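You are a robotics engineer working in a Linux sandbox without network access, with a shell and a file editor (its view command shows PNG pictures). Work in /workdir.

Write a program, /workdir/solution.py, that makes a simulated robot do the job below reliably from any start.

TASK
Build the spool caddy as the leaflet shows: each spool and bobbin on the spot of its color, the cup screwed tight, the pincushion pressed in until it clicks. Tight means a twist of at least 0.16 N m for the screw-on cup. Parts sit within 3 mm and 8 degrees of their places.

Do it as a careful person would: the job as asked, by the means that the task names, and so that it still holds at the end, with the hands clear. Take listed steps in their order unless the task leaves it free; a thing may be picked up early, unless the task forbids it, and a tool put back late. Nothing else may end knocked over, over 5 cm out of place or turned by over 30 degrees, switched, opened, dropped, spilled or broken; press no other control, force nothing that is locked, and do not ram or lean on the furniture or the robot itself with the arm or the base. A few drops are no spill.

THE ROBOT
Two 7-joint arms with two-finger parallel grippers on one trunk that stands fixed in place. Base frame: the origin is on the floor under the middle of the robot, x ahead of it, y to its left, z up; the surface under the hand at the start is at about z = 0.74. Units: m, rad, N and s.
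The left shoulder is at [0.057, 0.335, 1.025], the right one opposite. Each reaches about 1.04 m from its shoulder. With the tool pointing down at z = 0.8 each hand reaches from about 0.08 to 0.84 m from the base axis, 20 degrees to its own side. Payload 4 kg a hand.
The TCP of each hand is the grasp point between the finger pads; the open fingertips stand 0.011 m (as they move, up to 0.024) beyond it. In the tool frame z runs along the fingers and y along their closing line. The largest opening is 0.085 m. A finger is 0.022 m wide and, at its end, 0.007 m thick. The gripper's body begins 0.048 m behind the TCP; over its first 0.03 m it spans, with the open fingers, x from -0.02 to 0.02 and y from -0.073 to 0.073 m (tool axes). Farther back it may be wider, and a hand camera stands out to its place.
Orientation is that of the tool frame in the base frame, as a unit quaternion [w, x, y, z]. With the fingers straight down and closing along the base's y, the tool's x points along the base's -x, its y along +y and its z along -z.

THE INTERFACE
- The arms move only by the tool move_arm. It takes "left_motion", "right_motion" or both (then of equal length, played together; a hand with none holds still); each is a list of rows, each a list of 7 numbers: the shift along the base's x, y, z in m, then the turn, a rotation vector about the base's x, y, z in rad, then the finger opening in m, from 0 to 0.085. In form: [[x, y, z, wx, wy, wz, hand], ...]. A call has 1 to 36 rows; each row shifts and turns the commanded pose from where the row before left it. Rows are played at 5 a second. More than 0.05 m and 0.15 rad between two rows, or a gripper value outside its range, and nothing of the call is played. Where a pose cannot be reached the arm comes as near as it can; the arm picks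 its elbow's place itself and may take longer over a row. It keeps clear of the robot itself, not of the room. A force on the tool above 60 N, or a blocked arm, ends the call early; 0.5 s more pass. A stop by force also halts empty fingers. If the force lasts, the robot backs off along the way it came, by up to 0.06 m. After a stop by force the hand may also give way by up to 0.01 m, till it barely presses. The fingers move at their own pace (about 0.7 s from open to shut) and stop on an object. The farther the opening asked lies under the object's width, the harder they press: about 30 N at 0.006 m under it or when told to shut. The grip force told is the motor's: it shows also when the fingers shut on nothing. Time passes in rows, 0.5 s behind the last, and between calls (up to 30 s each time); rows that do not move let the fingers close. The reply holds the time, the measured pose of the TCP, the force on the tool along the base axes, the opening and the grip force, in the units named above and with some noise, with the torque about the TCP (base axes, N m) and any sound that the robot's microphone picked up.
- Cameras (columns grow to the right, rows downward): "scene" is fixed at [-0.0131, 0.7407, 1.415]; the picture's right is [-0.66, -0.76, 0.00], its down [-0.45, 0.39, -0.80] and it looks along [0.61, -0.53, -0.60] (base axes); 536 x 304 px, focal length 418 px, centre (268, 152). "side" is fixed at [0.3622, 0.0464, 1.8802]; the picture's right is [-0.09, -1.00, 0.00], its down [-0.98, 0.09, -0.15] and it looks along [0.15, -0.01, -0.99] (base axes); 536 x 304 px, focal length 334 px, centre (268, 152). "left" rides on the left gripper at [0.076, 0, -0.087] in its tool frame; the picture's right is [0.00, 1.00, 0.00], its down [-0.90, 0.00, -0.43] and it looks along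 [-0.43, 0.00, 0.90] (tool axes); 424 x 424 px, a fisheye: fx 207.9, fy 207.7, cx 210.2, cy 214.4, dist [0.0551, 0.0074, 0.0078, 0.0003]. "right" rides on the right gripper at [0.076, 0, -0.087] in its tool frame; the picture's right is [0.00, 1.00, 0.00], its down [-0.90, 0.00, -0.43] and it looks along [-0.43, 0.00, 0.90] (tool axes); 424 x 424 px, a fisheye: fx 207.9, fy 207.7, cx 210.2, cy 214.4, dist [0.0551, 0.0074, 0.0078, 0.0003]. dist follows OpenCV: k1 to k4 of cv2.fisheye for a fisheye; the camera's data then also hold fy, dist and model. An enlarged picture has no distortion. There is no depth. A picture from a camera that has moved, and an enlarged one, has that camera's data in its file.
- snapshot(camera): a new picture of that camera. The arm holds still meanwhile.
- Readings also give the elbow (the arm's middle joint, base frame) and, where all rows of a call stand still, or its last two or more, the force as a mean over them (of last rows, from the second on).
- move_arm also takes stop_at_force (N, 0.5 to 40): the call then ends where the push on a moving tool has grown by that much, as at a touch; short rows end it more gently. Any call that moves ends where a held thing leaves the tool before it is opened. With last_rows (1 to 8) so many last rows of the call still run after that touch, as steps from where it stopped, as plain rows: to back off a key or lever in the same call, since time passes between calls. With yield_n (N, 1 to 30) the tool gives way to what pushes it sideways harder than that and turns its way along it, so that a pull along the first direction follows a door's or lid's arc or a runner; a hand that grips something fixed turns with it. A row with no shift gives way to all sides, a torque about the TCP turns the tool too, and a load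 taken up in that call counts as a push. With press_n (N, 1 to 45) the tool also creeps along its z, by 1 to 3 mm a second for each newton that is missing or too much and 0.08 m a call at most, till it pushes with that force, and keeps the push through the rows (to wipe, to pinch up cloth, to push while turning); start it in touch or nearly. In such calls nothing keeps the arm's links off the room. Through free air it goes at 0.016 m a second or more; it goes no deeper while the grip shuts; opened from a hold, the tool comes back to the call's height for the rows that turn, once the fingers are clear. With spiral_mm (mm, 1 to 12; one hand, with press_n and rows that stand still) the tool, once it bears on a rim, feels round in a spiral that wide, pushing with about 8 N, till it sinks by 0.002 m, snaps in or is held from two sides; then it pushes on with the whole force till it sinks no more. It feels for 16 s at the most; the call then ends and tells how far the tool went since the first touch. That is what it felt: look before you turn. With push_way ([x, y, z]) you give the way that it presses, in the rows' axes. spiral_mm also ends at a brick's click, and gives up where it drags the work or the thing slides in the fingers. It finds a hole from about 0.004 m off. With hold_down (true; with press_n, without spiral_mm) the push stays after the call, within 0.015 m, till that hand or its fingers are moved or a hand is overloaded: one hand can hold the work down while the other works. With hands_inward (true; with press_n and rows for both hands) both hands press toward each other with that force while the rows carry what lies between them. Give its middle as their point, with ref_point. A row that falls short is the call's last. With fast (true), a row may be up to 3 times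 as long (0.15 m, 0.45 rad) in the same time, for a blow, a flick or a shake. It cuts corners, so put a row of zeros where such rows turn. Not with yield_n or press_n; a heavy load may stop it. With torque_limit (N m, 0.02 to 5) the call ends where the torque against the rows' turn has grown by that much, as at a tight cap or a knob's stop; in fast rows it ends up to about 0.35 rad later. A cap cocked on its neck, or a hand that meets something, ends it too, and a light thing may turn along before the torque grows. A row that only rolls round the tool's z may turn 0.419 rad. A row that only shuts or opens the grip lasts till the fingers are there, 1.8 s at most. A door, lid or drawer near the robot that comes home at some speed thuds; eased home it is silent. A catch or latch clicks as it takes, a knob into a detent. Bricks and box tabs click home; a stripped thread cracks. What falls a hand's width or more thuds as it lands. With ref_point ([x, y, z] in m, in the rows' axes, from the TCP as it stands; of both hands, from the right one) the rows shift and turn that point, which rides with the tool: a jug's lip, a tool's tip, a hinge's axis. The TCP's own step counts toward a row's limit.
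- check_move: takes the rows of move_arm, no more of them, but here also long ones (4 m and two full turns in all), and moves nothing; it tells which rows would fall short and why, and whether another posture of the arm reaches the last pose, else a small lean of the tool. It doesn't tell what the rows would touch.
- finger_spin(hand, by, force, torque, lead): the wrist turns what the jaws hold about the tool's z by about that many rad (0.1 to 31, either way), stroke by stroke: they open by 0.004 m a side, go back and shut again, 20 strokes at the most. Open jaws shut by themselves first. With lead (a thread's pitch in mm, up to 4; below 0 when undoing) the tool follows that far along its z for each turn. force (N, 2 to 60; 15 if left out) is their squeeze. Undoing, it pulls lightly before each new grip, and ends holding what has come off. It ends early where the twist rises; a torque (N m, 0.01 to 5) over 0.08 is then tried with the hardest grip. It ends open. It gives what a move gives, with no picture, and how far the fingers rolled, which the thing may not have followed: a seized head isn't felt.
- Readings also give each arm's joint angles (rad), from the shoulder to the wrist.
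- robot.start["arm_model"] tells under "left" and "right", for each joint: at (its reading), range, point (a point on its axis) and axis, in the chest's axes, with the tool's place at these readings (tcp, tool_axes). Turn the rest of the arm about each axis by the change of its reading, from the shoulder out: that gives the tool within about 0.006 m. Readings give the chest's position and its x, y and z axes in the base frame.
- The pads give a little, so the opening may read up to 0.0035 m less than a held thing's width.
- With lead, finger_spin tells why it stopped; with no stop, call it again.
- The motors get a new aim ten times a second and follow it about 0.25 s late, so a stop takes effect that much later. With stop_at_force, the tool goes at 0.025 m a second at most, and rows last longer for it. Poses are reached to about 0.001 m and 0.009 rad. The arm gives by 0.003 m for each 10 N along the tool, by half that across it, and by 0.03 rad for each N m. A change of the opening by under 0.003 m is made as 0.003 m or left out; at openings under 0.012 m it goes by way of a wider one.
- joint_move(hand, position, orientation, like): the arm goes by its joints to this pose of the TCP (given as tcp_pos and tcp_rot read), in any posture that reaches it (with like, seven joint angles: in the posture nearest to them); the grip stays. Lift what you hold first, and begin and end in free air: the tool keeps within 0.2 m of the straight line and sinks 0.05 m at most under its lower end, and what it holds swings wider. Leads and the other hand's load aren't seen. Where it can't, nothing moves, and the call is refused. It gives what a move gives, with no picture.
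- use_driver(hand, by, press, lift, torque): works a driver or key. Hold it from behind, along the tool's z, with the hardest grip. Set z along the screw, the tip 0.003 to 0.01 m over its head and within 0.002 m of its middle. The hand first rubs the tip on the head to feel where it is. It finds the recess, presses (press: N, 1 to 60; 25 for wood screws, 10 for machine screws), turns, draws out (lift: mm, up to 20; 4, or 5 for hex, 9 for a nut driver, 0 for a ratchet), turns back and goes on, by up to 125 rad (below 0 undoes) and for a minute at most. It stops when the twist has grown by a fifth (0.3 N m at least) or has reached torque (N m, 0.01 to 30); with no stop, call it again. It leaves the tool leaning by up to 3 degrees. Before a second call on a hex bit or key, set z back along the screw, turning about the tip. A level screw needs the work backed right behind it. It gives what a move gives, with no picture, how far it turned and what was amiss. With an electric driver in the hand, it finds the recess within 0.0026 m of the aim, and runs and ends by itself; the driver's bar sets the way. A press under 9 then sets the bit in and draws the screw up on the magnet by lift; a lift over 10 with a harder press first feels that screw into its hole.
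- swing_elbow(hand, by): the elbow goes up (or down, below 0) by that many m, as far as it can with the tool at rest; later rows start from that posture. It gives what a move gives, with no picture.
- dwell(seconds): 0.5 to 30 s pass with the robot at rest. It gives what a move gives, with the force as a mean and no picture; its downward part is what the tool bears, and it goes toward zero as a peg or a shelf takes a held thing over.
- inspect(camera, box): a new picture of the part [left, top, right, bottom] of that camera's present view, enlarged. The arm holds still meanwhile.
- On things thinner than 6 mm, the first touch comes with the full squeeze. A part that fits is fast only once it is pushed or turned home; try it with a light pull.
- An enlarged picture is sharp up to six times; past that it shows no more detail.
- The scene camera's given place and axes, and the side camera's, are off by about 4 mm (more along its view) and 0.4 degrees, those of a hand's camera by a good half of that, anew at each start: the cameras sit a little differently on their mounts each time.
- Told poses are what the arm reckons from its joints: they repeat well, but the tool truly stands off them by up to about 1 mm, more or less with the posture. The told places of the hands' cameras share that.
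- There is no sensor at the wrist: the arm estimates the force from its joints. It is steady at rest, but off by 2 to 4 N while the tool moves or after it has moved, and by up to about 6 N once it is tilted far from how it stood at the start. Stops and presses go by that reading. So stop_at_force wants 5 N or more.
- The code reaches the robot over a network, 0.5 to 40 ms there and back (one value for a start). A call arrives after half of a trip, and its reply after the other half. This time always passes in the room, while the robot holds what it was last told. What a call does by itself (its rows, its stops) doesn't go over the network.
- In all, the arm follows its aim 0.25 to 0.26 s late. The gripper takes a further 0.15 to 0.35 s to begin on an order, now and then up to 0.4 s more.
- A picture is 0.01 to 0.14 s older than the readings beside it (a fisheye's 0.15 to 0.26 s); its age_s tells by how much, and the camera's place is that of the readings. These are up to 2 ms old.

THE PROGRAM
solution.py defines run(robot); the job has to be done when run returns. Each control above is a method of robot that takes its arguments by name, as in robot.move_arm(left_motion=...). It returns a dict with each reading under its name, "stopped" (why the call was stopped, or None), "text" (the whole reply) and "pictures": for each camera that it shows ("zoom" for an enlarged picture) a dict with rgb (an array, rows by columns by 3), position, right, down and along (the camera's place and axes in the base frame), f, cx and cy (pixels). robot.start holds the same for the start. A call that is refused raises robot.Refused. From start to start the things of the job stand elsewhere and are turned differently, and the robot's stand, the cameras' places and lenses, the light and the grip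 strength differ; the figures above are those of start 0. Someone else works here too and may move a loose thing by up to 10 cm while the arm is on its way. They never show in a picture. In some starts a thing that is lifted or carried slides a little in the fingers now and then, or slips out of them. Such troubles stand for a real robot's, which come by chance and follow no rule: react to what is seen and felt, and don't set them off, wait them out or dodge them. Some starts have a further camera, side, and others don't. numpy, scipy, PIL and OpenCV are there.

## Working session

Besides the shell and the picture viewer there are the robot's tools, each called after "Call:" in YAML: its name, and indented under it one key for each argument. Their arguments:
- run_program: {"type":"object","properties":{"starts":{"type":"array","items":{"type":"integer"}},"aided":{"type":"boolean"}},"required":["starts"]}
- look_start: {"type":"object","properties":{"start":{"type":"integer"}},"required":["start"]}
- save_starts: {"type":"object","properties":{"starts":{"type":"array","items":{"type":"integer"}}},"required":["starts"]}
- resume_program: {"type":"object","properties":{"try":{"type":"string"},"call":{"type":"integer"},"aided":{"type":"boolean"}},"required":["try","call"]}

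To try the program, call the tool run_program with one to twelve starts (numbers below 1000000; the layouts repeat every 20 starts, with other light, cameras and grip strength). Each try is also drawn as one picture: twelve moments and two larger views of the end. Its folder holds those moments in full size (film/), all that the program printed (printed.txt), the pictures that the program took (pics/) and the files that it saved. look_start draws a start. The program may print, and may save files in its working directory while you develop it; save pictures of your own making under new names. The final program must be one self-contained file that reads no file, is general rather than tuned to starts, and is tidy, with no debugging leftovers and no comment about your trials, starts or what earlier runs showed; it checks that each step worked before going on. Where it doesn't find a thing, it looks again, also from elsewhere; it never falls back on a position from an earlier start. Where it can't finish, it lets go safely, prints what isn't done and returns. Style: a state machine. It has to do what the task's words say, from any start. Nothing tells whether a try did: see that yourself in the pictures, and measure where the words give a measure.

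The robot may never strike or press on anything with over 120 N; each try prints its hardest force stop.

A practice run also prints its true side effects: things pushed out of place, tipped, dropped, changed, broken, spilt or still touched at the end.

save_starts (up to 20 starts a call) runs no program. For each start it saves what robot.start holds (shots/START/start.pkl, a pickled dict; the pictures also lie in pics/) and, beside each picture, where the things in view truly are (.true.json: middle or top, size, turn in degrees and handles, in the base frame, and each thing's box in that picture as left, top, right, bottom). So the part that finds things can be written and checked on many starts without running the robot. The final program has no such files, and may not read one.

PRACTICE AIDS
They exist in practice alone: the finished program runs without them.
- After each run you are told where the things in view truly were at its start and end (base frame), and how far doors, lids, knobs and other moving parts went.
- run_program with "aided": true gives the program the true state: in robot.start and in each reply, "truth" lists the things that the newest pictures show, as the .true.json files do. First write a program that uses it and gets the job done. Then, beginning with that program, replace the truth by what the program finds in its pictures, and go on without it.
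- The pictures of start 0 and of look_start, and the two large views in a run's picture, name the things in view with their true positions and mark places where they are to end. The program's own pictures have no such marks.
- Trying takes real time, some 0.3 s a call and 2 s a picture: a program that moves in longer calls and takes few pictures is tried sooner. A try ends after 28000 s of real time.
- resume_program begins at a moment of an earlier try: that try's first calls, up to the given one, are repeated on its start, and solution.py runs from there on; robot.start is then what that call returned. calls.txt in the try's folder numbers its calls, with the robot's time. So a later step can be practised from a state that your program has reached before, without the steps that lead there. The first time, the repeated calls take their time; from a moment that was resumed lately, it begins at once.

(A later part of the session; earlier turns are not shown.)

View /workdir/tmp/a.png

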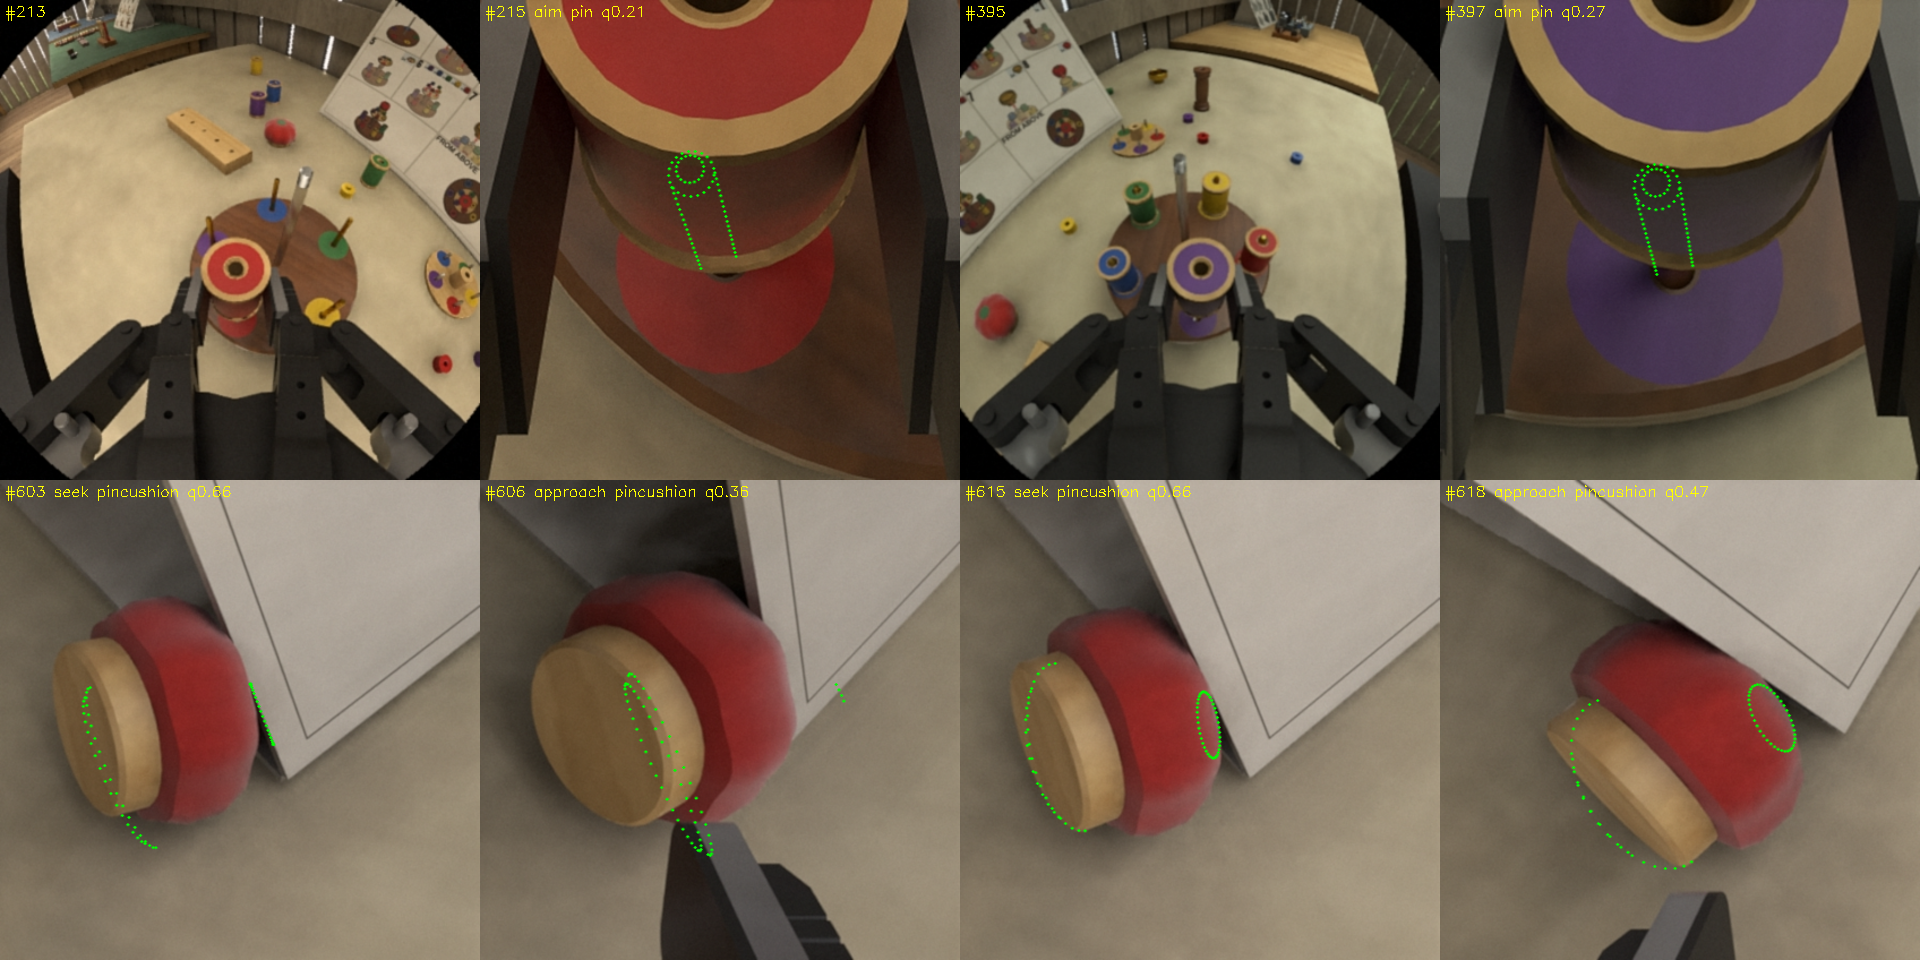

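```bash
cd /workdir; wc -l src/*; cat build.sh; cat src/a_head.py src/a_parts.py
```

```text
   78 src/a_head.py
  187 src/a_parts.py
   45 src/b_view.py
  223 src/c_find.py
  214 src/c_measure.py
   14 src/d_a_shape.py
  158 src/d_hand.py
  312 src/e_plan.py
  143 src/f_scene.py
  550 src/g_job.py
 1924 total
#!/bin/sh
# usage: build.sh [dev|inject]
cd /workdir; export LC_ALL=C
case "$1" in
dev) cat src/*.py dev/rec.py dev/tail.py > solution.py;;
inject) cat src/*.py dev/rec.py dev/inject.py dev/tail.py > solution.py;;
*) cat src/*.py > solution.py;;
esac
python3 -m py_compile solution.py && rm -rf __pycache__
"""Builds the spool caddy: pins, spools, column, deck, bobbins, cup and pincushion.

The hand cameras map the table, every part is measured again before it is gripped and while it
is held, and every fit is made with a force stop and checked before the fingers let go.
"""
import math
from collections import Counter
from contextlib import contextmanager
from dataclasses import dataclass, field, replace
from enum import Enum, auto
from itertools import product

import cv2
import numpy as np
from scipy.optimize import least_squares
from scipy.spatial.transform import Rotation

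MM = 1e-3
TABLE = 0.74
X, Y, UP = np.eye(3)


class Trouble(Exception):
    """A step did not come out as it should."""


def wrap(angle):
    return (angle + np.pi) % (2 * np.pi) - np.pi


def unit(v):
    return v / np.maximum(np.linalg.norm(v, axis=-1, keepdims=True), 1e-12)


def dot(a, b):
    return (a * b).sum(-1)


def level(angle):
    """The level unit vectors with these headings."""
    angle = np.asarray(angle, float)
    return np.stack([np.cos(angle), np.sin(angle), 0 * angle], -1)


def heading_of(way):
    return math.atan2(way[1], way[0])


def turn(vector):
    return Rotation.from_rotvec(vector).as_matrix()


def frames(poses):
    """Tool axes of poses (x, y, z, heading, tilt).

    The heading points to the camera's side of the hand, and the fingers lean that way by the tilt.
    """
    ahead, tilt = level(poses[..., 3]), poses[..., 4:5]
    x = ahead * np.cos(tilt) + UP * np.sin(tilt)
    z = ahead * np.sin(tilt) - UP * np.cos(tilt)
    return np.stack([x, np.cross(z, x), z], -1)


def through(corners, step, angle):
    """Poses along straight lines through these poses, at most so far apart."""
    path = [corners[0]]
    for corner in corners[1:]:
        way = corner - path[-1]
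        count = max(np.linalg.norm(way[:3]) / step, np.linalg.norm(way[3:]) / angle, 1)
        path.extend(np.linspace(path[-1], corner, math.ceil(count) + 1)[1:])


def fingertip(opening):
    """How far the fingertips stand beyond the TCP."""
    return math.sqrt(0.057 ** 2 - (opening / 2 - 0.0052) ** 2) - 0.0325


# ---------------------------------------------------------------- the kit, as the leaflet shows it

COLOURS = ("red", "yellow", "green", "blue", "purple")
SPOT_ANGLES = np.arange(5) * 2 * np.pi / 5
DECK_TURN = np.pi / 5


@dataclass(frozen=True)
class Kind:
    """A turned part. All measures are in mm, with heights counted from its foot."""

    name: str
    radius: float
    height: float
    grip_width: float = 0
    tips_at: float = 0      # height of the fingertips in a grip
    entry: float = 0        # how far above its seat it meets what takes it
    proud: float = 0        # how far above its seat it rests when it is only put on
    bulk: tuple = ()        # (radius, from, to) of the cylinder that shows its colour
    profile: tuple = ()     # (radius, height) along its outline
    rims: tuple = ()        # (radius, height) of the circles that show as edges
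    rests: tuple = (0,)     # the leans, in rad, at which it may come to rest

    @property
    def middle(self):
        """The height of its bulk's middle, in m."""
        return np.mean(self.bulk[1:] or 0) * MM

    def depth(self, leans):
        """How far the lowest point lies under the foot at these leans, in m."""
        return np.max([radius * np.sin(leans) - height * np.cos(leans)
                       for radius, height in self.profile or [(0, 0)]], axis=0) * MM


def two_ended(name, radius, height, *measures, profile, rims):
    """A kind whose ends are alike, from the outline and the rims of its lower half."""
    def whole(half):
        return half + tuple((r, height - h) for r, h in half[::-1])

    return Kind(name, radius, height, *measures, whole(profile), whole(rims), (0, np.pi / 2))


BASE = Kind("base", 90, 22)
HOLE = Kind("hole", 17.7, 0, rims=((17.7, 0), (4, 0)))
ROD = Kind("rod", 4, 149, profile=((4, 137), (4, 148), (3, 149)), rims=((4, 148), (3, 149)))
PIN = two_ended("pin", 3, 64, 6, 46, 14, 0, (3, 0, 64), profile=((1.8, 0), (3, 2)), rims=((1.8, 0), (3, 2)))
SPOOL = two_ended("spool", 15.5, 44, 30.6, 22, 50, 0, (14.4, 3, 42), profile=((15.45, 0), (15.45, 3), (14.5, 3.1)),
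                  rims=((12.65, 0), (15.45, 0), (15.45, 3)))
COLUMN = two_ended("column", 17, 85, 34, 69, 127, 0, (14.5, 0, 85),
                   profile=((16.85, 0), (17, 6), (13, 9), (15, 12.5), (10.7, 18), (12.3, 30), (13, 42)),
                   rims=((5.75, 0), (16.85, 0), (17, 6)))
BOBBIN = two_ended("bobbin", 10.25, 11.7, 20.5, 2.5, 17, 0, (10.25, 0, 11.7), profile=((10.22, 0), (9.7, 1.2)),
                   rims=((3.95, 0), (10.22, 0)))
DECK = Kind("deck", 49, 30, 22.4, 16, 42, 0, profile=((48.8, 0), (48.8, 6), (11.1, 6.1), (11.1, 30)),
            rims=((11.1, 30), (48.8, 6)), rests=(0, 0.2, 0.4))
CUP = Kind("cup", 24.3, 28.7, 48.6, 13, 12, 7.6, (24, 14, 28.7),
           profile=((12.3, 0), (12.3, 3), (8, 4), (8, 11), (24.3, 15.5), (24.35, 27.3), (23.5, 28.7)),
           rims=((4.5, 0), (12.3, 0), (24.3, 15.5), (24.35, 27.3), (23.5, 28.7), (21.25, 28.7)),
           rests=(0, 0.7, np.pi / 2, np.pi))
CUSHION = Kind("pincushion", 26.5, 38, 52, 13, 9, 1.5, (23, 12, 30),
               profile=((18.7, 0), (20.3, 1.5), (20.3, 9), (24.5, 15), (26, 22), (23.5, 29), (17, 34), (7.57, 36.7)),
               rims=((18.7, 0), (20.3, 1.5), (7.57, 36.7)), rests=(0, 1.3, np.pi))
RACK = Kind("rack", 93, 20)
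LEAFLET = Kind("leaflet", 212, 260)
TWO_ENDED = (PIN, SPOOL, COLUMN, BOBBIN)

BASE_RING, BASE_SPOT = 69 * MM, HOLE.radius * MM
DECK_RING, DECK_SPOT, DECK_PLATE = 34.85 * MM, 12.45 * MM, 6 * MM
SPOOL_LABEL, RACK_PITCH, THREAD_PITCH = 12.65 * MM, 36 * MM, 1.25 * MM
LEAFLET_SLOPE = np.array([0.148, 0.0, 0.261])


@dataclass(eq=False)
class Thing:
    kind: Kind
    colour: str = ""
    foot: np.ndarray = None
    yaw: float = 0.0
    axis: np.ndarray = field(default_factory=UP.copy)
    sunk: float = 0.0       # how deep its foot is hidden in what takes it
    endwise: bool = False   # it is taken by its two ends
    spooled: tuple = ()     # the colours of the spots that carry a spool
    fitted: bool = False    # it is on the caddy
    held: bool = False
    lost: bool = False      # it has to be looked for, and the foot is where it was last known

    def __str__(self):
        return f"{self.colour} {self.kind.name}" if self.kind in (SPOOL, BOBBIN) else self.kind.name

    @property
    def lean(self):
        return math.acos(np.clip(self.axis[2], -1, 1))

    @property
    def upright(self):
        return self.lean < 0.5

    @property
    def plumb(self):
        """Whether it is alike from all sides: it stands on its foot or on its head."""
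        return abs(self.axis[2]) > 0.98

    @property
    def bottom(self):
        return self.foot[2] - self.kind.depth(self.lean)

    @property
    def middle(self):
        return self.point(self.kind.middle * UP)

    @property
    def width(self):
        """What the fingers close on, in m."""
        return (self.kind.height if self.endwise else self.kind.grip_width) * MM

    def as_guess(self):
        """The one row (x, y, lean, yaw) that tells how it lies."""
        if self.kind.bulk and not self.upright:
            return np.array([[*self.middle[:2], self.lean, heading_of(self.axis)]])
        return np.array([[*self.middle[:2], 0, self.yaw]])

    def discs(self):
        """(middle, radius) of the five coloured discs that show on a base or a deck, in its own frame."""
        return [(middle + SPOOL.height * MM * UP, SPOOL_LABEL) if colour in self.spooled else (middle, radius)
                for colour, (middle, radius) in zip(COLOURS, spots(self.kind))]

    def frame(self):
        return axis_frame(self.axis) @ turn(self.yaw * UP)

    def point(self, own):
        return self.foot + own @ self.frame().T

    def moved(self, shift, spin, pivot):
        """A copy that is turned about the pivot and then shifted."""
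        frame = spin @ self.frame()
        flat = axis_frame(frame[:, 2]).T @ frame
        return replace(self, foot=pivot + spin @ (self.foot - pivot) + shift, axis=frame[:, 2],
                       yaw=heading_of(flat[:, 0]))

    def take_place_of(self, other):
        self.foot, self.axis, self.yaw = other.foot, other.axis, other.yaw
        self.sunk, self.endwise = other.sunk, other.endwise


def spots(kind):
    """(middle, radius) of the five coloured spots in the base's or the deck's own frame."""
    spread, height, spot = ((BASE_RING, BASE.height * MM, BASE_SPOT) if kind is BASE
                            else (DECK_RING, DECK_PLATE, DECK_SPOT))
    return [(spread * level(angle) + height * UP, spot) for angle in SPOT_ANGLES]


def axis_frame(axis):
    """The shortest turn that takes the upright to this axis."""
    pivot = np.cross(UP, axis)
    return turn(unit(pivot + [1e-9, 0, 0]) * math.atan2(np.linalg.norm(pivot), axis[2]))


def stances(kind, guesses, floor):
    """Feet and axes for rows (x, y, lean, yaw) that tell where the middle of a thing is and how it lies."""
    leans = guesses[:, 2:3]
    axes = level(guesses[:, 3]) * np.sin(leans) + UP * np.cos(leans)
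    return np.column_stack([guesses[:, :2] - axes[:, :2] * kind.middle,
                            floor(guesses[:, :2]) + kind.depth(leans[:, 0])]), axes


def supposed(thing, guess, floor):
    """A copy of the thing that lies as the guess (x, y, lean, yaw) has it. A pin stands only in a hole."""
    feet, axes = stances(thing.kind, np.array([guess], float), floor)
    sunk = PIN.entry * MM if thing.kind is PIN and guess[2] == 0 else 0.0
    return replace(thing, foot=feet[0] - sunk * UP, axis=axes[0], yaw=guess[3], sunk=sunk, endwise=False)


def bare_table(places):
    return np.full(len(places), TABLE)


def placed(points, feet, yaws):
    """Points of a thing's own frame, for each of its supposed places."""
    yaws = np.asarray(yaws)[..., None]
    return (feet[..., None, :] + points[:, :1] * level(yaws) + points[:, 1:2] * level(yaws + np.pi / 2)
            + points[:, 2:] * UP)


def ring(radius, height, count, centre=0.0):
    return centre + radius * level(np.arange(count) * 2 * np.pi / count) + height * UP
```

```bash
cd /workdir; cat src/g_job.py
```

```text
# ---------------------------------------------------------------- the job

PARK = np.array([0.42, 0.45, 1.08, 0.0, 0.25])
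LOOKOUTS = ([PARK, (0.52, 0.1, 1.08, 0, 0.3), (0.72, 0.38, 1.08, 0, 0.3)],
            [(0.38, 0.2, 1.05, 1.2, 0), (0.66, 0.08, 1.08, -0.6, 0.35), (0.58, 0.5, 1.05, 0.9, 0.1)])
TOUCH, HARDEST_PUSH = 8, 52     # N
TIGHT, TWIST_STOP = 0.2, 0.3    # N m
PATIENCE = 10                   # setbacks with one thing, after which it is given up


class State(Enum):
    SURVEY = auto()
    CALIBRATE = auto()
    CHOOSE = auto()
    SEEK = auto()
    NUDGE = auto()
    APPROACH = auto()
    GRIP = auto()
    AIM = auto()
    INSERT = auto()
    SET_DOWN = auto()
    CHECK = auto()
    TURN_DECK = auto()
    SCREW = auto()
    PRESS = auto()
    RECOVER = auto()
    FINISH = auto()
    DONE = auto()


class Job:
    """The state machine: each state is a method that returns the next state."""

    def __init__(self, robot):
        self.readings = {**robot.start, "heard": ""}
        self.robot, self.scene = robot, Scene()
        self.hands = [Hand(robot, name, self.readings) for name in ("left", "right")]
        self.hand, self.part, self.sought = self.hands[0], None, None
        self.plan = self.put = self.mouth = None
        self.tints, self.parked, self.calibrated = {}, {}, False
        self.done, self.setbacks, self.alarms, self.misses = set(), Counter(), Counter(), 0

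    def run(self):
        state = State.SURVEY
        while state is not State.DONE:
            try:
                state = getattr(self, state.name.lower())()
            except (Trouble, self.robot.Refused) as trouble:
                print(f"{state.name.lower()} ({self.part or 'table'}): {trouble}")
                self.setbacks[self.part] += 1
                state = State.RECOVER if self.setbacks[self.part] < 2 * PATIENCE else State.DONE
        undone = [str(part) for part in self.scene.parts if part not in self.done]
        print("Not done: " + ", ".join(undone) if undone else "The caddy is built.")

    def due(self):
        """The parts that are left of the first unfinished step."""
        left = ([part for part in step if part not in self.done] for step in self.scene.steps)
        return next(filter(None, left), [])

    # ------------------------------------------------------------ moves

    def obstacles(self, margin=0.0):
        return self.scene.obstacles(margin=margin)

    def rise(self):
        """Straight up, gently at first, until the hand is free to travel."""
        hand = self.hand
        top = above(hand.pose, hand.balls(), self.obstacles())
        hand.go(*[at_height(top, hand.pose[2] + gain * MM) for gain in (4, 10, 20, 35)], hand.within_reach(top))

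    def travel(self, goal, opening=None, margin=MAY_BE_MOVED):
        hand = self.hand
        if opening is not None:
            hand.opening = opening
        way = crossing(hand, goal, self.obstacles(margin))
        lengths = np.linalg.norm(np.diff(way, axis=0) / [0.04, 0.04, 0.04, 0.13, 0.13], axis=1).cumsum()
        rows = [way[min(np.searchsorted(lengths, length), len(way) - 1)] for length in np.arange(1, lengths[-1])]
        first, last = ([corner] * 2 if np.abs(corner - end).max() > 5 * MM else []
                       for corner, end in ((way[0], hand.pose), (way[-1], goal)))
        hand.go(*first, *rows, *last, goal, rest=2)

    def use(self, hand):
        """Changes hands, with the other one out of the way."""
        if hand is not self.hand:
            self.park()
            self.hand = hand

    def park(self):
        hand = self.hand
        place = PARK * [1, hand.side, 1, 1, 1]
        if np.abs(hand.pose - place).max() > 0.02:
            self.travel(place, None if hand.load else 0.085)
            hand.raise_elbow()
        self.parked.setdefault(hand, hand.posture())

    def lower(self, pose):
        """Straight down on to a part with open fingers."""
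        if self.hand.move(pose, stop_at_force=TOUCH):
            raise Trouble("the fingers met something on their way down")

    def shut(self, part):
        self.hand.move(self.hand.pose, opening=0, rest=0)
        if not self.hand.grips(part):
            raise Trouble(f"the fingers did not close on the {part}")

    def let_go(self):
        """Opens the hand, and enters its load on the map where it is."""
        hand, part = self.hand, self.part
        part.take_place_of(hand.holding())
        part.held, hand.load = False, None
        hand.move(hand.pose, opening=open_to(part), rest=0)

    def swing(self, part, heading, sink=0.0, **options):
        """Turns the hand about the rod to a heading."""
        hand = self.hand
        count = math.ceil(abs(heading - hand.pose[3]) / 0.135) + 2
        poses = grip_poses(part, np.linspace(hand.pose[3], heading, count), self.put[4])
        poses[:, 2] -= np.linspace(0, sink, count)
        return hand.move(*poses[1:], **options)

    def take_hold(self, part):
        """Lowers the open hand round a part on the rod. Returns the headings through which it can turn."""
        hand, poses = plan_strokes(self.hands, part, self.scene.obstacles(part))
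        self.use(hand)
        self.put = poses[len(poses) // 2]
        self.look_at(part, self.put, open_to(part))
        found = self.locate(part, 1, 3 if part.kind is CUP else 0.4).thing
        part.foot = at_height(part.foot, max(found.foot[2], self.scene.seat(part).foot[2]))
        self.scene.shift_base(found.foot - part.foot)
        self.put = grip_poses(part, *self.put[3:])
        self.travel(above(self.put, hand.balls(), self.obstacles()), margin=0)
        self.lower(self.put)
        return max(poses[0, 3], self.put[3] - 2.2), min(poses[-1, 3], self.put[3] + 2.2)

    def clicked(self):
        """Whether the last part that was put in has been heard to snap in, and not to pop out since."""
        return self.readings["heard"].rfind("snap") > self.readings["heard"].rfind("pop")

    # ------------------------------------------------------------ looks

    def wide_look(self):
        """A wide picture, sorted into paints."""
        hand = self.hand
        picture = Painted(hand.look(), self.tints[hand])
        if hand.load:
            picture.cover(hull_points(hand.holding()))
        return picture

    def lookouts(self, poses):
        """Takes each hand in turn through these poses, as they are given for the left one."""
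        for hand in sorted(self.hands, key=lambda hand: hand is not self.hand):
            self.use(hand)
            for pose in poses:
                self.travel(np.array(pose) * [1, hand.side, 1, hand.side, 1], None if hand.load else 0.085)
                yield hand

    def look_down(self, place, distance, sides=(0,)):
        """Takes the hand that is better placed for it to look at a place from each of these sides."""
        plans = {hand: [plan_look(hand, place, distance, side, self.obstacles()) for side in sides]
                 for hand in self.hands}
        hand = min(plans, key=lambda hand: np.mean([cost for cost, _ in plans[hand]]) + 0.3 * (hand is not self.hand))
        self.use(hand)
        for _, pose in plans[hand]:
            self.travel(pose, None if hand.load else 0.085)
            yield hand

    def look_at(self, thing, pose, opening=None, margin=MAY_BE_MOVED):
        """Takes the hand over a pose, to where it sees the thing that it is going for."""
        if opening is not None:
            self.hand.opening = opening
        self.travel(viewpoint(self.hand, pose, thing, self.obstacles()), margin=margin)

    def all_in_place(self):
        """Whether a wide picture shows the things near the hand where the map has them. The others are lost."""
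        picture = self.wide_look()
        gone = [thing for thing in self.scene.on_table() if thing.kind is not LEAFLET and self.alarms[thing] < 2
                and np.linalg.norm((thing.foot - self.hand.pose[:3])[:2]) < 0.25 and is_gone(thing, [picture])]
        for thing in gone:
            print(f"The {thing} is no longer where it was.")
            thing.lost = True
        self.alarms.update(gone)
        return not gone

    def zoom_on(self, thing, margin):
        points = hull_points(thing)
        return self.hand.zoom(np.concatenate([points + margin * way for way in (X, Y, -X, -Y)]))

    def locate(self, thing, doubt, height_doubt=0.4, needed=SEEN):
        """Measures a thing that is expected within about 2.5 times the doubt (mm) of its place."""
        found = measure_standing(self.zoom_on(thing, 2 * doubt * MM), thing, doubt, height_doubt)
        if found.quality < needed:
            raise Trouble(f"the {thing} does not show where it was expected")
        return found

    @contextmanager
    def or_lost(self, thing):
        """Has the thing looked for again if what is tried goes wrong."""
        try:
            yield
        except Trouble:
            thing.lost = True
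            self.scene.racked.discard(thing)
            raise

    def measure_load(self):
        """Measures how the part sits between the fingers. If it does not show, it is taken to sit as before."""
        hand = self.hand
        held, at, axes = hand.holding(), hand.read("tcp_pos"), hand.tool_axes()
        points = hull_points(held)
        view = hand.zoom(np.concatenate([points + 5 * MM * held.axis, points - 12 * MM * held.axis]))
        found = measure_held(view, held, at + 0.018 * axes[:, 2], axes[:, 1])
        if found.quality > SEEN:
            hand.load = in_tool_frame(found.thing, at, axes)

    def examine(self, thing, stances, doubt, pictures=()):
        """Looks closely whether a lost thing lies in one of these ways, and enters it on the map if it does."""
        at = stances[0]
        if thing.kind not in (LEAFLET, RACK):
            next(self.look_down(at.middle, 0.07 + at.kind.radius * MM))
            view = self.zoom_on(at, (12 + at.kind.height / 4) * MM)
            rough = best_of(measure_standing(view, stance, doubt, 0.4, 0.1) for stance in stances)
            best = best_of([rough, measure_standing(view, rough.thing, doubt / 2, 0.4)])
            at = best.thing
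            if best.quality < WELL_SEEN or (pictures and not self.has_its_colours(at, pictures)):
                return False
        self.scene.found(thing, at)
        return True

    def has_its_colours(self, thing, pictures):
        return likeness(thing, pictures, thing.as_guess(), lambda _: np.array([thing.bottom + thing.sunk])) > FAINTLY_LIKE

    # ------------------------------------------------------------ states

    def survey(self):
        """Maps the table with both hand cameras, and looks from further places for what is missing."""
        scene, views = self.scene, {hand: [] for hand in self.hands}
        things = [thing for thing in scene.things if thing.kind is not PIN]
        for hand in self.hands:
            self.use(hand)
            self.park()
        for poses in LOOKOUTS:
            for hand in self.lookouts(poses):
                views[hand].append(hand.look())
            self.tints = {hand: table_tint(views[hand]) for hand in self.hands}
            find_all(things, [Painted(view, self.tints[hand]) for hand in self.hands for view in views[hand]])
            if not any(thing.lost for thing in things):
                break
        if scene.base.lost:
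            raise Trouble("the base is nowhere to be seen")
        if not scene.rack.lost:
            scene.move_rack(scene.rack)
        return State.CALIBRATE

    def calibrate(self):
        """Finds how each camera sits on its hand, by looking at the base with the hand turned three ways."""
        base = self.scene.base
        for hand in sorted(self.hands, key=lambda hand: hand is not self.hand):
            self.use(hand)
            bearing, distance = hand.bearing(base.foot), np.linalg.norm((base.foot - hand.shoulder)[:2])
            x, y, _ = hand.shoulder + np.clip(distance, 0.42, 0.6) * level(bearing)
            measurements = []
            for height, heading, tilt in ((1.04, -1.6, 0), (0.97, 0, 0.4 * ramp(distance, 0.62, 0.8)), (1.04, 1.6, 0)):
                self.travel(np.array([x, y, height, bearing + heading, tilt]))
                measurements.append(self.locate(base, 4, 2))
            hand.mount, found = camera_mount(measurements)
            self.scene.move_base(found)
        self.calibrated = True
        return State.CHOOSE

    def choose(self):
        """Has what is lost looked for; else takes up the next part in the leaflet's order and plans its grip."""
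        scene = self.scene
        if self.hand.strained:
            return State.RECOVER
        self.sought = next((thing for thing in scene.things if thing.lost and self.setbacks[thing] < PATIENCE), None)
        if self.sought:
            return State.SEEK
        for hand in self.hands:
            if hand.load:
                self.use(hand)
                return State.AIM
        parts = [part for part in self.due()
                 if part.foot is not None and self.setbacks[part] < PATIENCE and not scene.base.lost]
        for part, planner in sorted(product(parts, (plan_transfer, plan_nudge)),
                                    key=lambda pair: (not pair[0].fitted, pair[0].upright, pair[1] is plan_nudge)):
            self.plan = plan = planner(self.hands, part, scene.seats(part), scene.obstacles(part))
            if plan:
                self.part, self.put, self.misses = part, plan.pick, 0
                part.take_place_of(plan.stance)
                scene.assign(part, plan.goal)
                self.use(plan.hand)
                return State.CHECK if part.fitted else State.APPROACH
        return State.FINISH

    def seek(self):
        """Looks for a lost thing: in the seat that it was over, round where it was, and all over the table."""
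        thing, scene = self.sought, self.scene
        scene.set_fitted(thing, False)
        self.done.discard(thing)
        if any(self.examine(thing, [home], 1.5) for home in scene.homes(thing)):
            return State.CHOOSE
        rounds = [(self.lookouts(poses), WHOLE_TABLE) for poses in LOOKOUTS]
        if thing.foot is not None:
            rounds.insert(0, (self.look_down(at_height(thing.foot, TABLE), 0.22, (-1.4, 0, 1.4)),
                              thing.foot[:2, None] + [-0.3, 0.3]))
        floor = scene.floor if thing in scene.parts else bare_table
        for stops, area in rounds:
            pictures = [self.wide_look() for _ in stops]
            for picture in pictures:
                scene.cover_all_but(thing, picture)
            for _ in range(3):
                score, guess = search(thing, pictures, floor, thing.kind.rests[:2 if thing.kind.bulk else 1], area)
                if score < (FAINTLY_LIKE if thing in scene.parts else LIKE_ENOUGH):
                    break
                if self.examine(thing, ways_to_lie(thing, guess, floor), 5, pictures):
                    return State.CHOOSE
                for picture in pictures:
                    picture.cover(hull_points(supposed(thing, guess, floor)))
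        print(f"The {thing} is nowhere to be seen.")
        self.setbacks[thing] += PATIENCE / 2
        return State.CHOOSE

    def approach(self):
        """Measures the part from just over it."""
        part, scene, pick = self.part, self.scene, self.plan.pick
        self.look_at(part, pick, open_to(part))
        if not self.all_in_place():
            return State.CHOOSE
        with self.or_lost(scene.rack if part in scene.racked and not self.setbacks[part] % 2 else part):
            found = self.locate(part, 4, needed=WELL_SEEN).thing
        if part.sunk:
            found = replace(found, foot=grip_spot(found) - PIN.tips_at * MM * UP, axis=UP)
        pick[:2] += (found.middle - part.middle)[:2]
        pick[3] += 0 if part.plumb else wrap(heading_of(found.axis) - heading_of(part.axis))
        part.take_place_of(replace(found, foot=found.foot + (part.bottom - found.bottom) * UP))
        return State.GRIP if self.plan.push is None else State.NUDGE

    def nudge(self):
        """Pushes a part that cannot be gripped where it lies to where it has more room."""
        hand, part, start = self.hand, self.part, self.plan.pick
        self.travel(above(start, hand_balls(0), self.obstacles()), opening=0, margin=0)
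        part.lost = True
        self.lower(start)
        push = np.array([*self.plan.push, 0, 0])
        hand.move(start + push, stop_at_force=TOUCH)
        part.foot = part.foot + (hand.pose - start)[:3]
        hand.move(hand.pose - 5 * MM * unit(push))
        self.setbacks[part] += 1
        self.rise()
        return State.CHOOSE

    def grip(self):
        hand, part = self.hand, self.part
        pose = grip_poses(part, *self.plan.pick[3:])
        self.travel(above(pose, hand.balls(), self.obstacles()), margin=0)
        with self.or_lost(self.scene.rack if part in self.scene.racked else part):
            self.lower(pose)
            self.shut(part)
        load = in_tool_frame(part, hand.read("tcp_pos"), hand.tool_axes())
        squared = turn(np.cross(load.axis, load.axis * [1, 0, 1]))
        hand.load = replace(load.moved(-load.middle * Y, squared, load.middle), sunk=0.0)
        part.held = True
        self.scene.racked.discard(part)
        self.rise()
        return State.AIM

    def aim(self):
        """Carries the part over its seat, and measures both the part and the seat."""
        hand, part, scene = self.hand, self.part, self.scene
        self.put = plan_put(hand, scene.seat(part), self.obstacles())
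        if (self.put is None or part not in self.due() or self.misses > 4 or self.setbacks[part] >= PATIENCE
                or scene.base.lost):
            return State.SET_DOWN
        mark = scene.landmark(part)
        self.look_at(mark, self.put, margin=0 if self.misses else MAY_BE_MOVED)
        if not hand.grips(part):
            raise Trouble("it has left the fingers")
        if not self.all_in_place():
            return State.CHOOSE
        self.measure_load()
        with self.or_lost(scene.pin_for(part) if mark.kind is PIN and self.setbacks[part] % 2 else scene.base):
            found = self.locate(mark, 0.8 if mark.kind is PIN else 2).thing
        if mark is scene.deck:
            scene.deck.foot, scene.deck.yaw = at_height(found.foot, mark.foot[2]), found.yaw
        elif mark.kind is not PIN:
            scene.shift_base(found.foot - mark.foot)
        self.mouth = scene.seat(part).foot + part.kind.entry * MM * UP
        if mark.kind is PIN:
            self.mouth[:2] = found.point(PIN.height * MM * UP)[:2]
        return State.INSERT

    def insert(self):
        """Lowers the part into its seat with a force stop, and lets go only if it went all the way."""
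        hand, part, kind = self.hand, self.part, self.part.kind
        seat = self.scene.seat(part)
        rest = seat.foot + kind.proud * MM * UP
        mouth = self.mouth + (self.misses > 1) * MM * level(2.4 * self.misses)
        depth = mouth[2] - rest[2]

        def pose(foot):
            return put_poses(hand.load, foot, self.put[3])

        def is_down():
            return self.clicked() or hand.holding().foot[2] - rest[2] < min(6 * MM, max(0.45 * depth, 2.5 * MM))

        over = pose(mouth + TRAVEL_GAP * UP)
        self.travel(at_height(over, max(over[2], clear_height(over, hand.balls(), self.obstacles()))), margin=0)
        self.readings["heard"] = ""
        if not hand.move(pose(mouth + 4 * MM * UP), stop_at_force=TOUCH):
            error = (mouth - hand.holding().foot) * [1, 1, 0]
            way = mouth + 2 * MM * UP, mouth - depth / 4 * UP, rest - 3 * MM * UP
            hand.move(*[pose(foot + error) for foot in way], step=4 * MM, stop_at_force=TOUCH)
        if hand.grips(part) and not is_down() and self.misses % 2 and kind not in (PIN, SPOOL):
            hand.move(hand.pose, press_n=10, spiral_mm=4, push_way=[0, 0, -1])
        if not hand.grips(part):
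            raise Trouble("it has left the fingers")
        if not is_down():
            self.rise()
            self.misses += 1
            return State.AIM
        self.let_go()
        part.take_place_of(replace(seat, foot=rest, yaw=part.yaw))
        self.scene.set_fitted(part, True)
        self.rise()
        return State.CHECK

    def set_down(self):
        """Puts the held part on a clear patch of the table, to be taken afresh."""
        hand, part = self.hand, self.part
        pose = plan_set_down(hand, self.scene.free_places(), self.obstacles())
        self.travel(above(pose, hand.balls(), self.obstacles()))
        if not self.all_in_place():
            return State.CHOOSE
        hand.move(pose, stop_at_force=TOUCH)
        self.let_go()
        part.lost = True
        self.setbacks[part] += 1
        self.rise()
        return State.CHOOSE

    def check(self):
        """Looks whether the part stays in its seat."""
        part = self.part
        self.look_at(part, grip_poses(part, *self.put[3:]), margin=0)
        with self.or_lost(part):
            found = self.locate(part, 1, 3 if part.kind is CUP else 1.5, WELL_SEEN).thing
            if np.linalg.norm((found.foot - part.foot)[:2]) > 3 * MM or found.foot[2] - part.foot[2] > 3 * MM:
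                raise Trouble("it does not sit in its place")
            if part.kind is DECK and not self.has_its_colours(found, [self.wide_look()]):
                raise Trouble("its colours are not where they were thought to be")
        if part.kind is DECK:
            part.yaw = found.yaw
            if abs(wrap(part.yaw - self.scene.seat(part).yaw)) > 0.04:
                return State.TURN_DECK
        if part.kind in (CUP, CUSHION):
            return State.SCREW if part.kind is CUP else State.PRESS
        self.done.add(part)
        return State.CHOOSE

    def turn_deck(self):
        """Turns the deck by its hub until its colours lie as in the leaflet."""
        deck = self.part
        low, high = self.take_hold(deck)
        hand = self.hand
        angle = np.clip(wrap(self.scene.seat(deck).yaw - deck.yaw), low - high, high - low)
        self.swing(deck, (low + high - angle) / 2)
        self.shut(deck)
        self.swing(deck, (low + high + angle) / 2)
        hand.move(hand.pose, opening=open_to(deck), rest=0)
        deck.yaw += angle
        self.put = hand.pose
        self.rise()
        self.setbacks[deck] += 1
        return State.CHECK if self.setbacks[deck] < PATIENCE else State.FINISH

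    def screw(self):
        """Screws the cup down, stroke by stroke, until it bears the twist twice in a row."""
        cup, seat = self.part, self.scene.seat(self.part)
        low, high = self.take_hold(cup)
        hand, lead = self.hand, THREAD_PITCH / (2 * np.pi)
        turned, proofs = 0.0, 0
        while proofs < 2:
            if turned * lead > 2 * CUP.proud * MM:
                raise Trouble("it does not come tight")
            if hand.pose[3] < low + 0.6 or not turned:
                self.swing(cup, high)
            self.shut(cup)
            start = hand.pose[3]
            if proofs or self.swing(cup, low, (start - low) * lead, torque_limit=TWIST_STOP):
                self.swing(cup, hand.pose[3] - 0.05)
            twist = hand.read("wrist_torque")[2]
            hand.move(hand.pose, opening=open_to(cup), rest=0)
            proofs = proofs + 1 if twist - hand.read("wrist_torque")[2] > TIGHT else 0
            turned += start - hand.pose[3]
            cup.foot = at_height(cup.foot, max(cup.foot[2] - (start - hand.pose[3]) * lead, seat.foot[2]))
        self.put = hand.pose
        self.rise()
        self.look_at(cup, self.put, margin=0)
        cup.foot = at_height(cup.foot, self.locate(cup, 0.5, 3).thing.foot[2])
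        if cup.foot[2] - seat.foot[2] > 2 * MM:
            raise Trouble("it binds before it is down")
        cup.foot = self.scene.seat(cup).foot
        self.done.add(cup)
        return State.CHOOSE

    def press(self):
        """Presses on the pincushion with the shut fingertips, harder and harder until it clicks."""
        hand, cushion = self.hand, self.part
        pose = np.array([0, 0, 0, *self.put[3:]])
        x, _, z = frames(pose).T
        pose[:3] = cushion.point(CUSHION.height * MM * UP) - fingertip(0) * z + np.clip(60 * pose[4], -8, 8) * MM * x
        self.travel(at_height(pose, pose[2] + 0.03), opening=0, margin=0)
        idle = hand.read("contact_force")[2]
        hand.move(at_height(pose, pose[2] - 4 * MM), stop_at_force=TOUCH)
        for _ in range(25):
            if self.clicked() or hand.read("contact_force")[2] - idle > HARDEST_PUSH:
                break
            hand.move(at_height(hand.pose, hand.pose[2] - 2.5 * MM))
        hand.move(at_height(pose, pose[2] + 0.01), step=0.01)
        self.rise()
        if not self.clicked():
            raise Trouble("no click was heard")
        cushion.foot = self.scene.seat(cushion).foot
        self.done.add(cushion)
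        return State.CHOOSE

    def recover(self):
        """Gets the hand clear, with the part if it still holds it."""
        hand, part = self.hand, self.part
        hand.move(hand.pose)
        if hand.load and (not hand.grips(part) or self.setbacks[part] > 1.5 * PATIENCE):
            self.let_go()
            part.lost = True
        if not hand.load and part and hand.opening < open_to(part):
            hand.move(hand.pose, opening=open_to(part), rest=0)
        if clear_height(hand.pose, hand.balls(), self.obstacles()) > hand.pose[2]:
            self.rise()
        if hand.strained and hand in self.parked:
            hand.unwind(self.parked[hand])
        if self.calibrated:
            return State.CHOOSE
        return State.SURVEY if self.setbacks[None] < 3 else State.FINISH

    def finish(self):
        self.park()
        return State.DONE


def run(robot):
    Job(robot).run()
```

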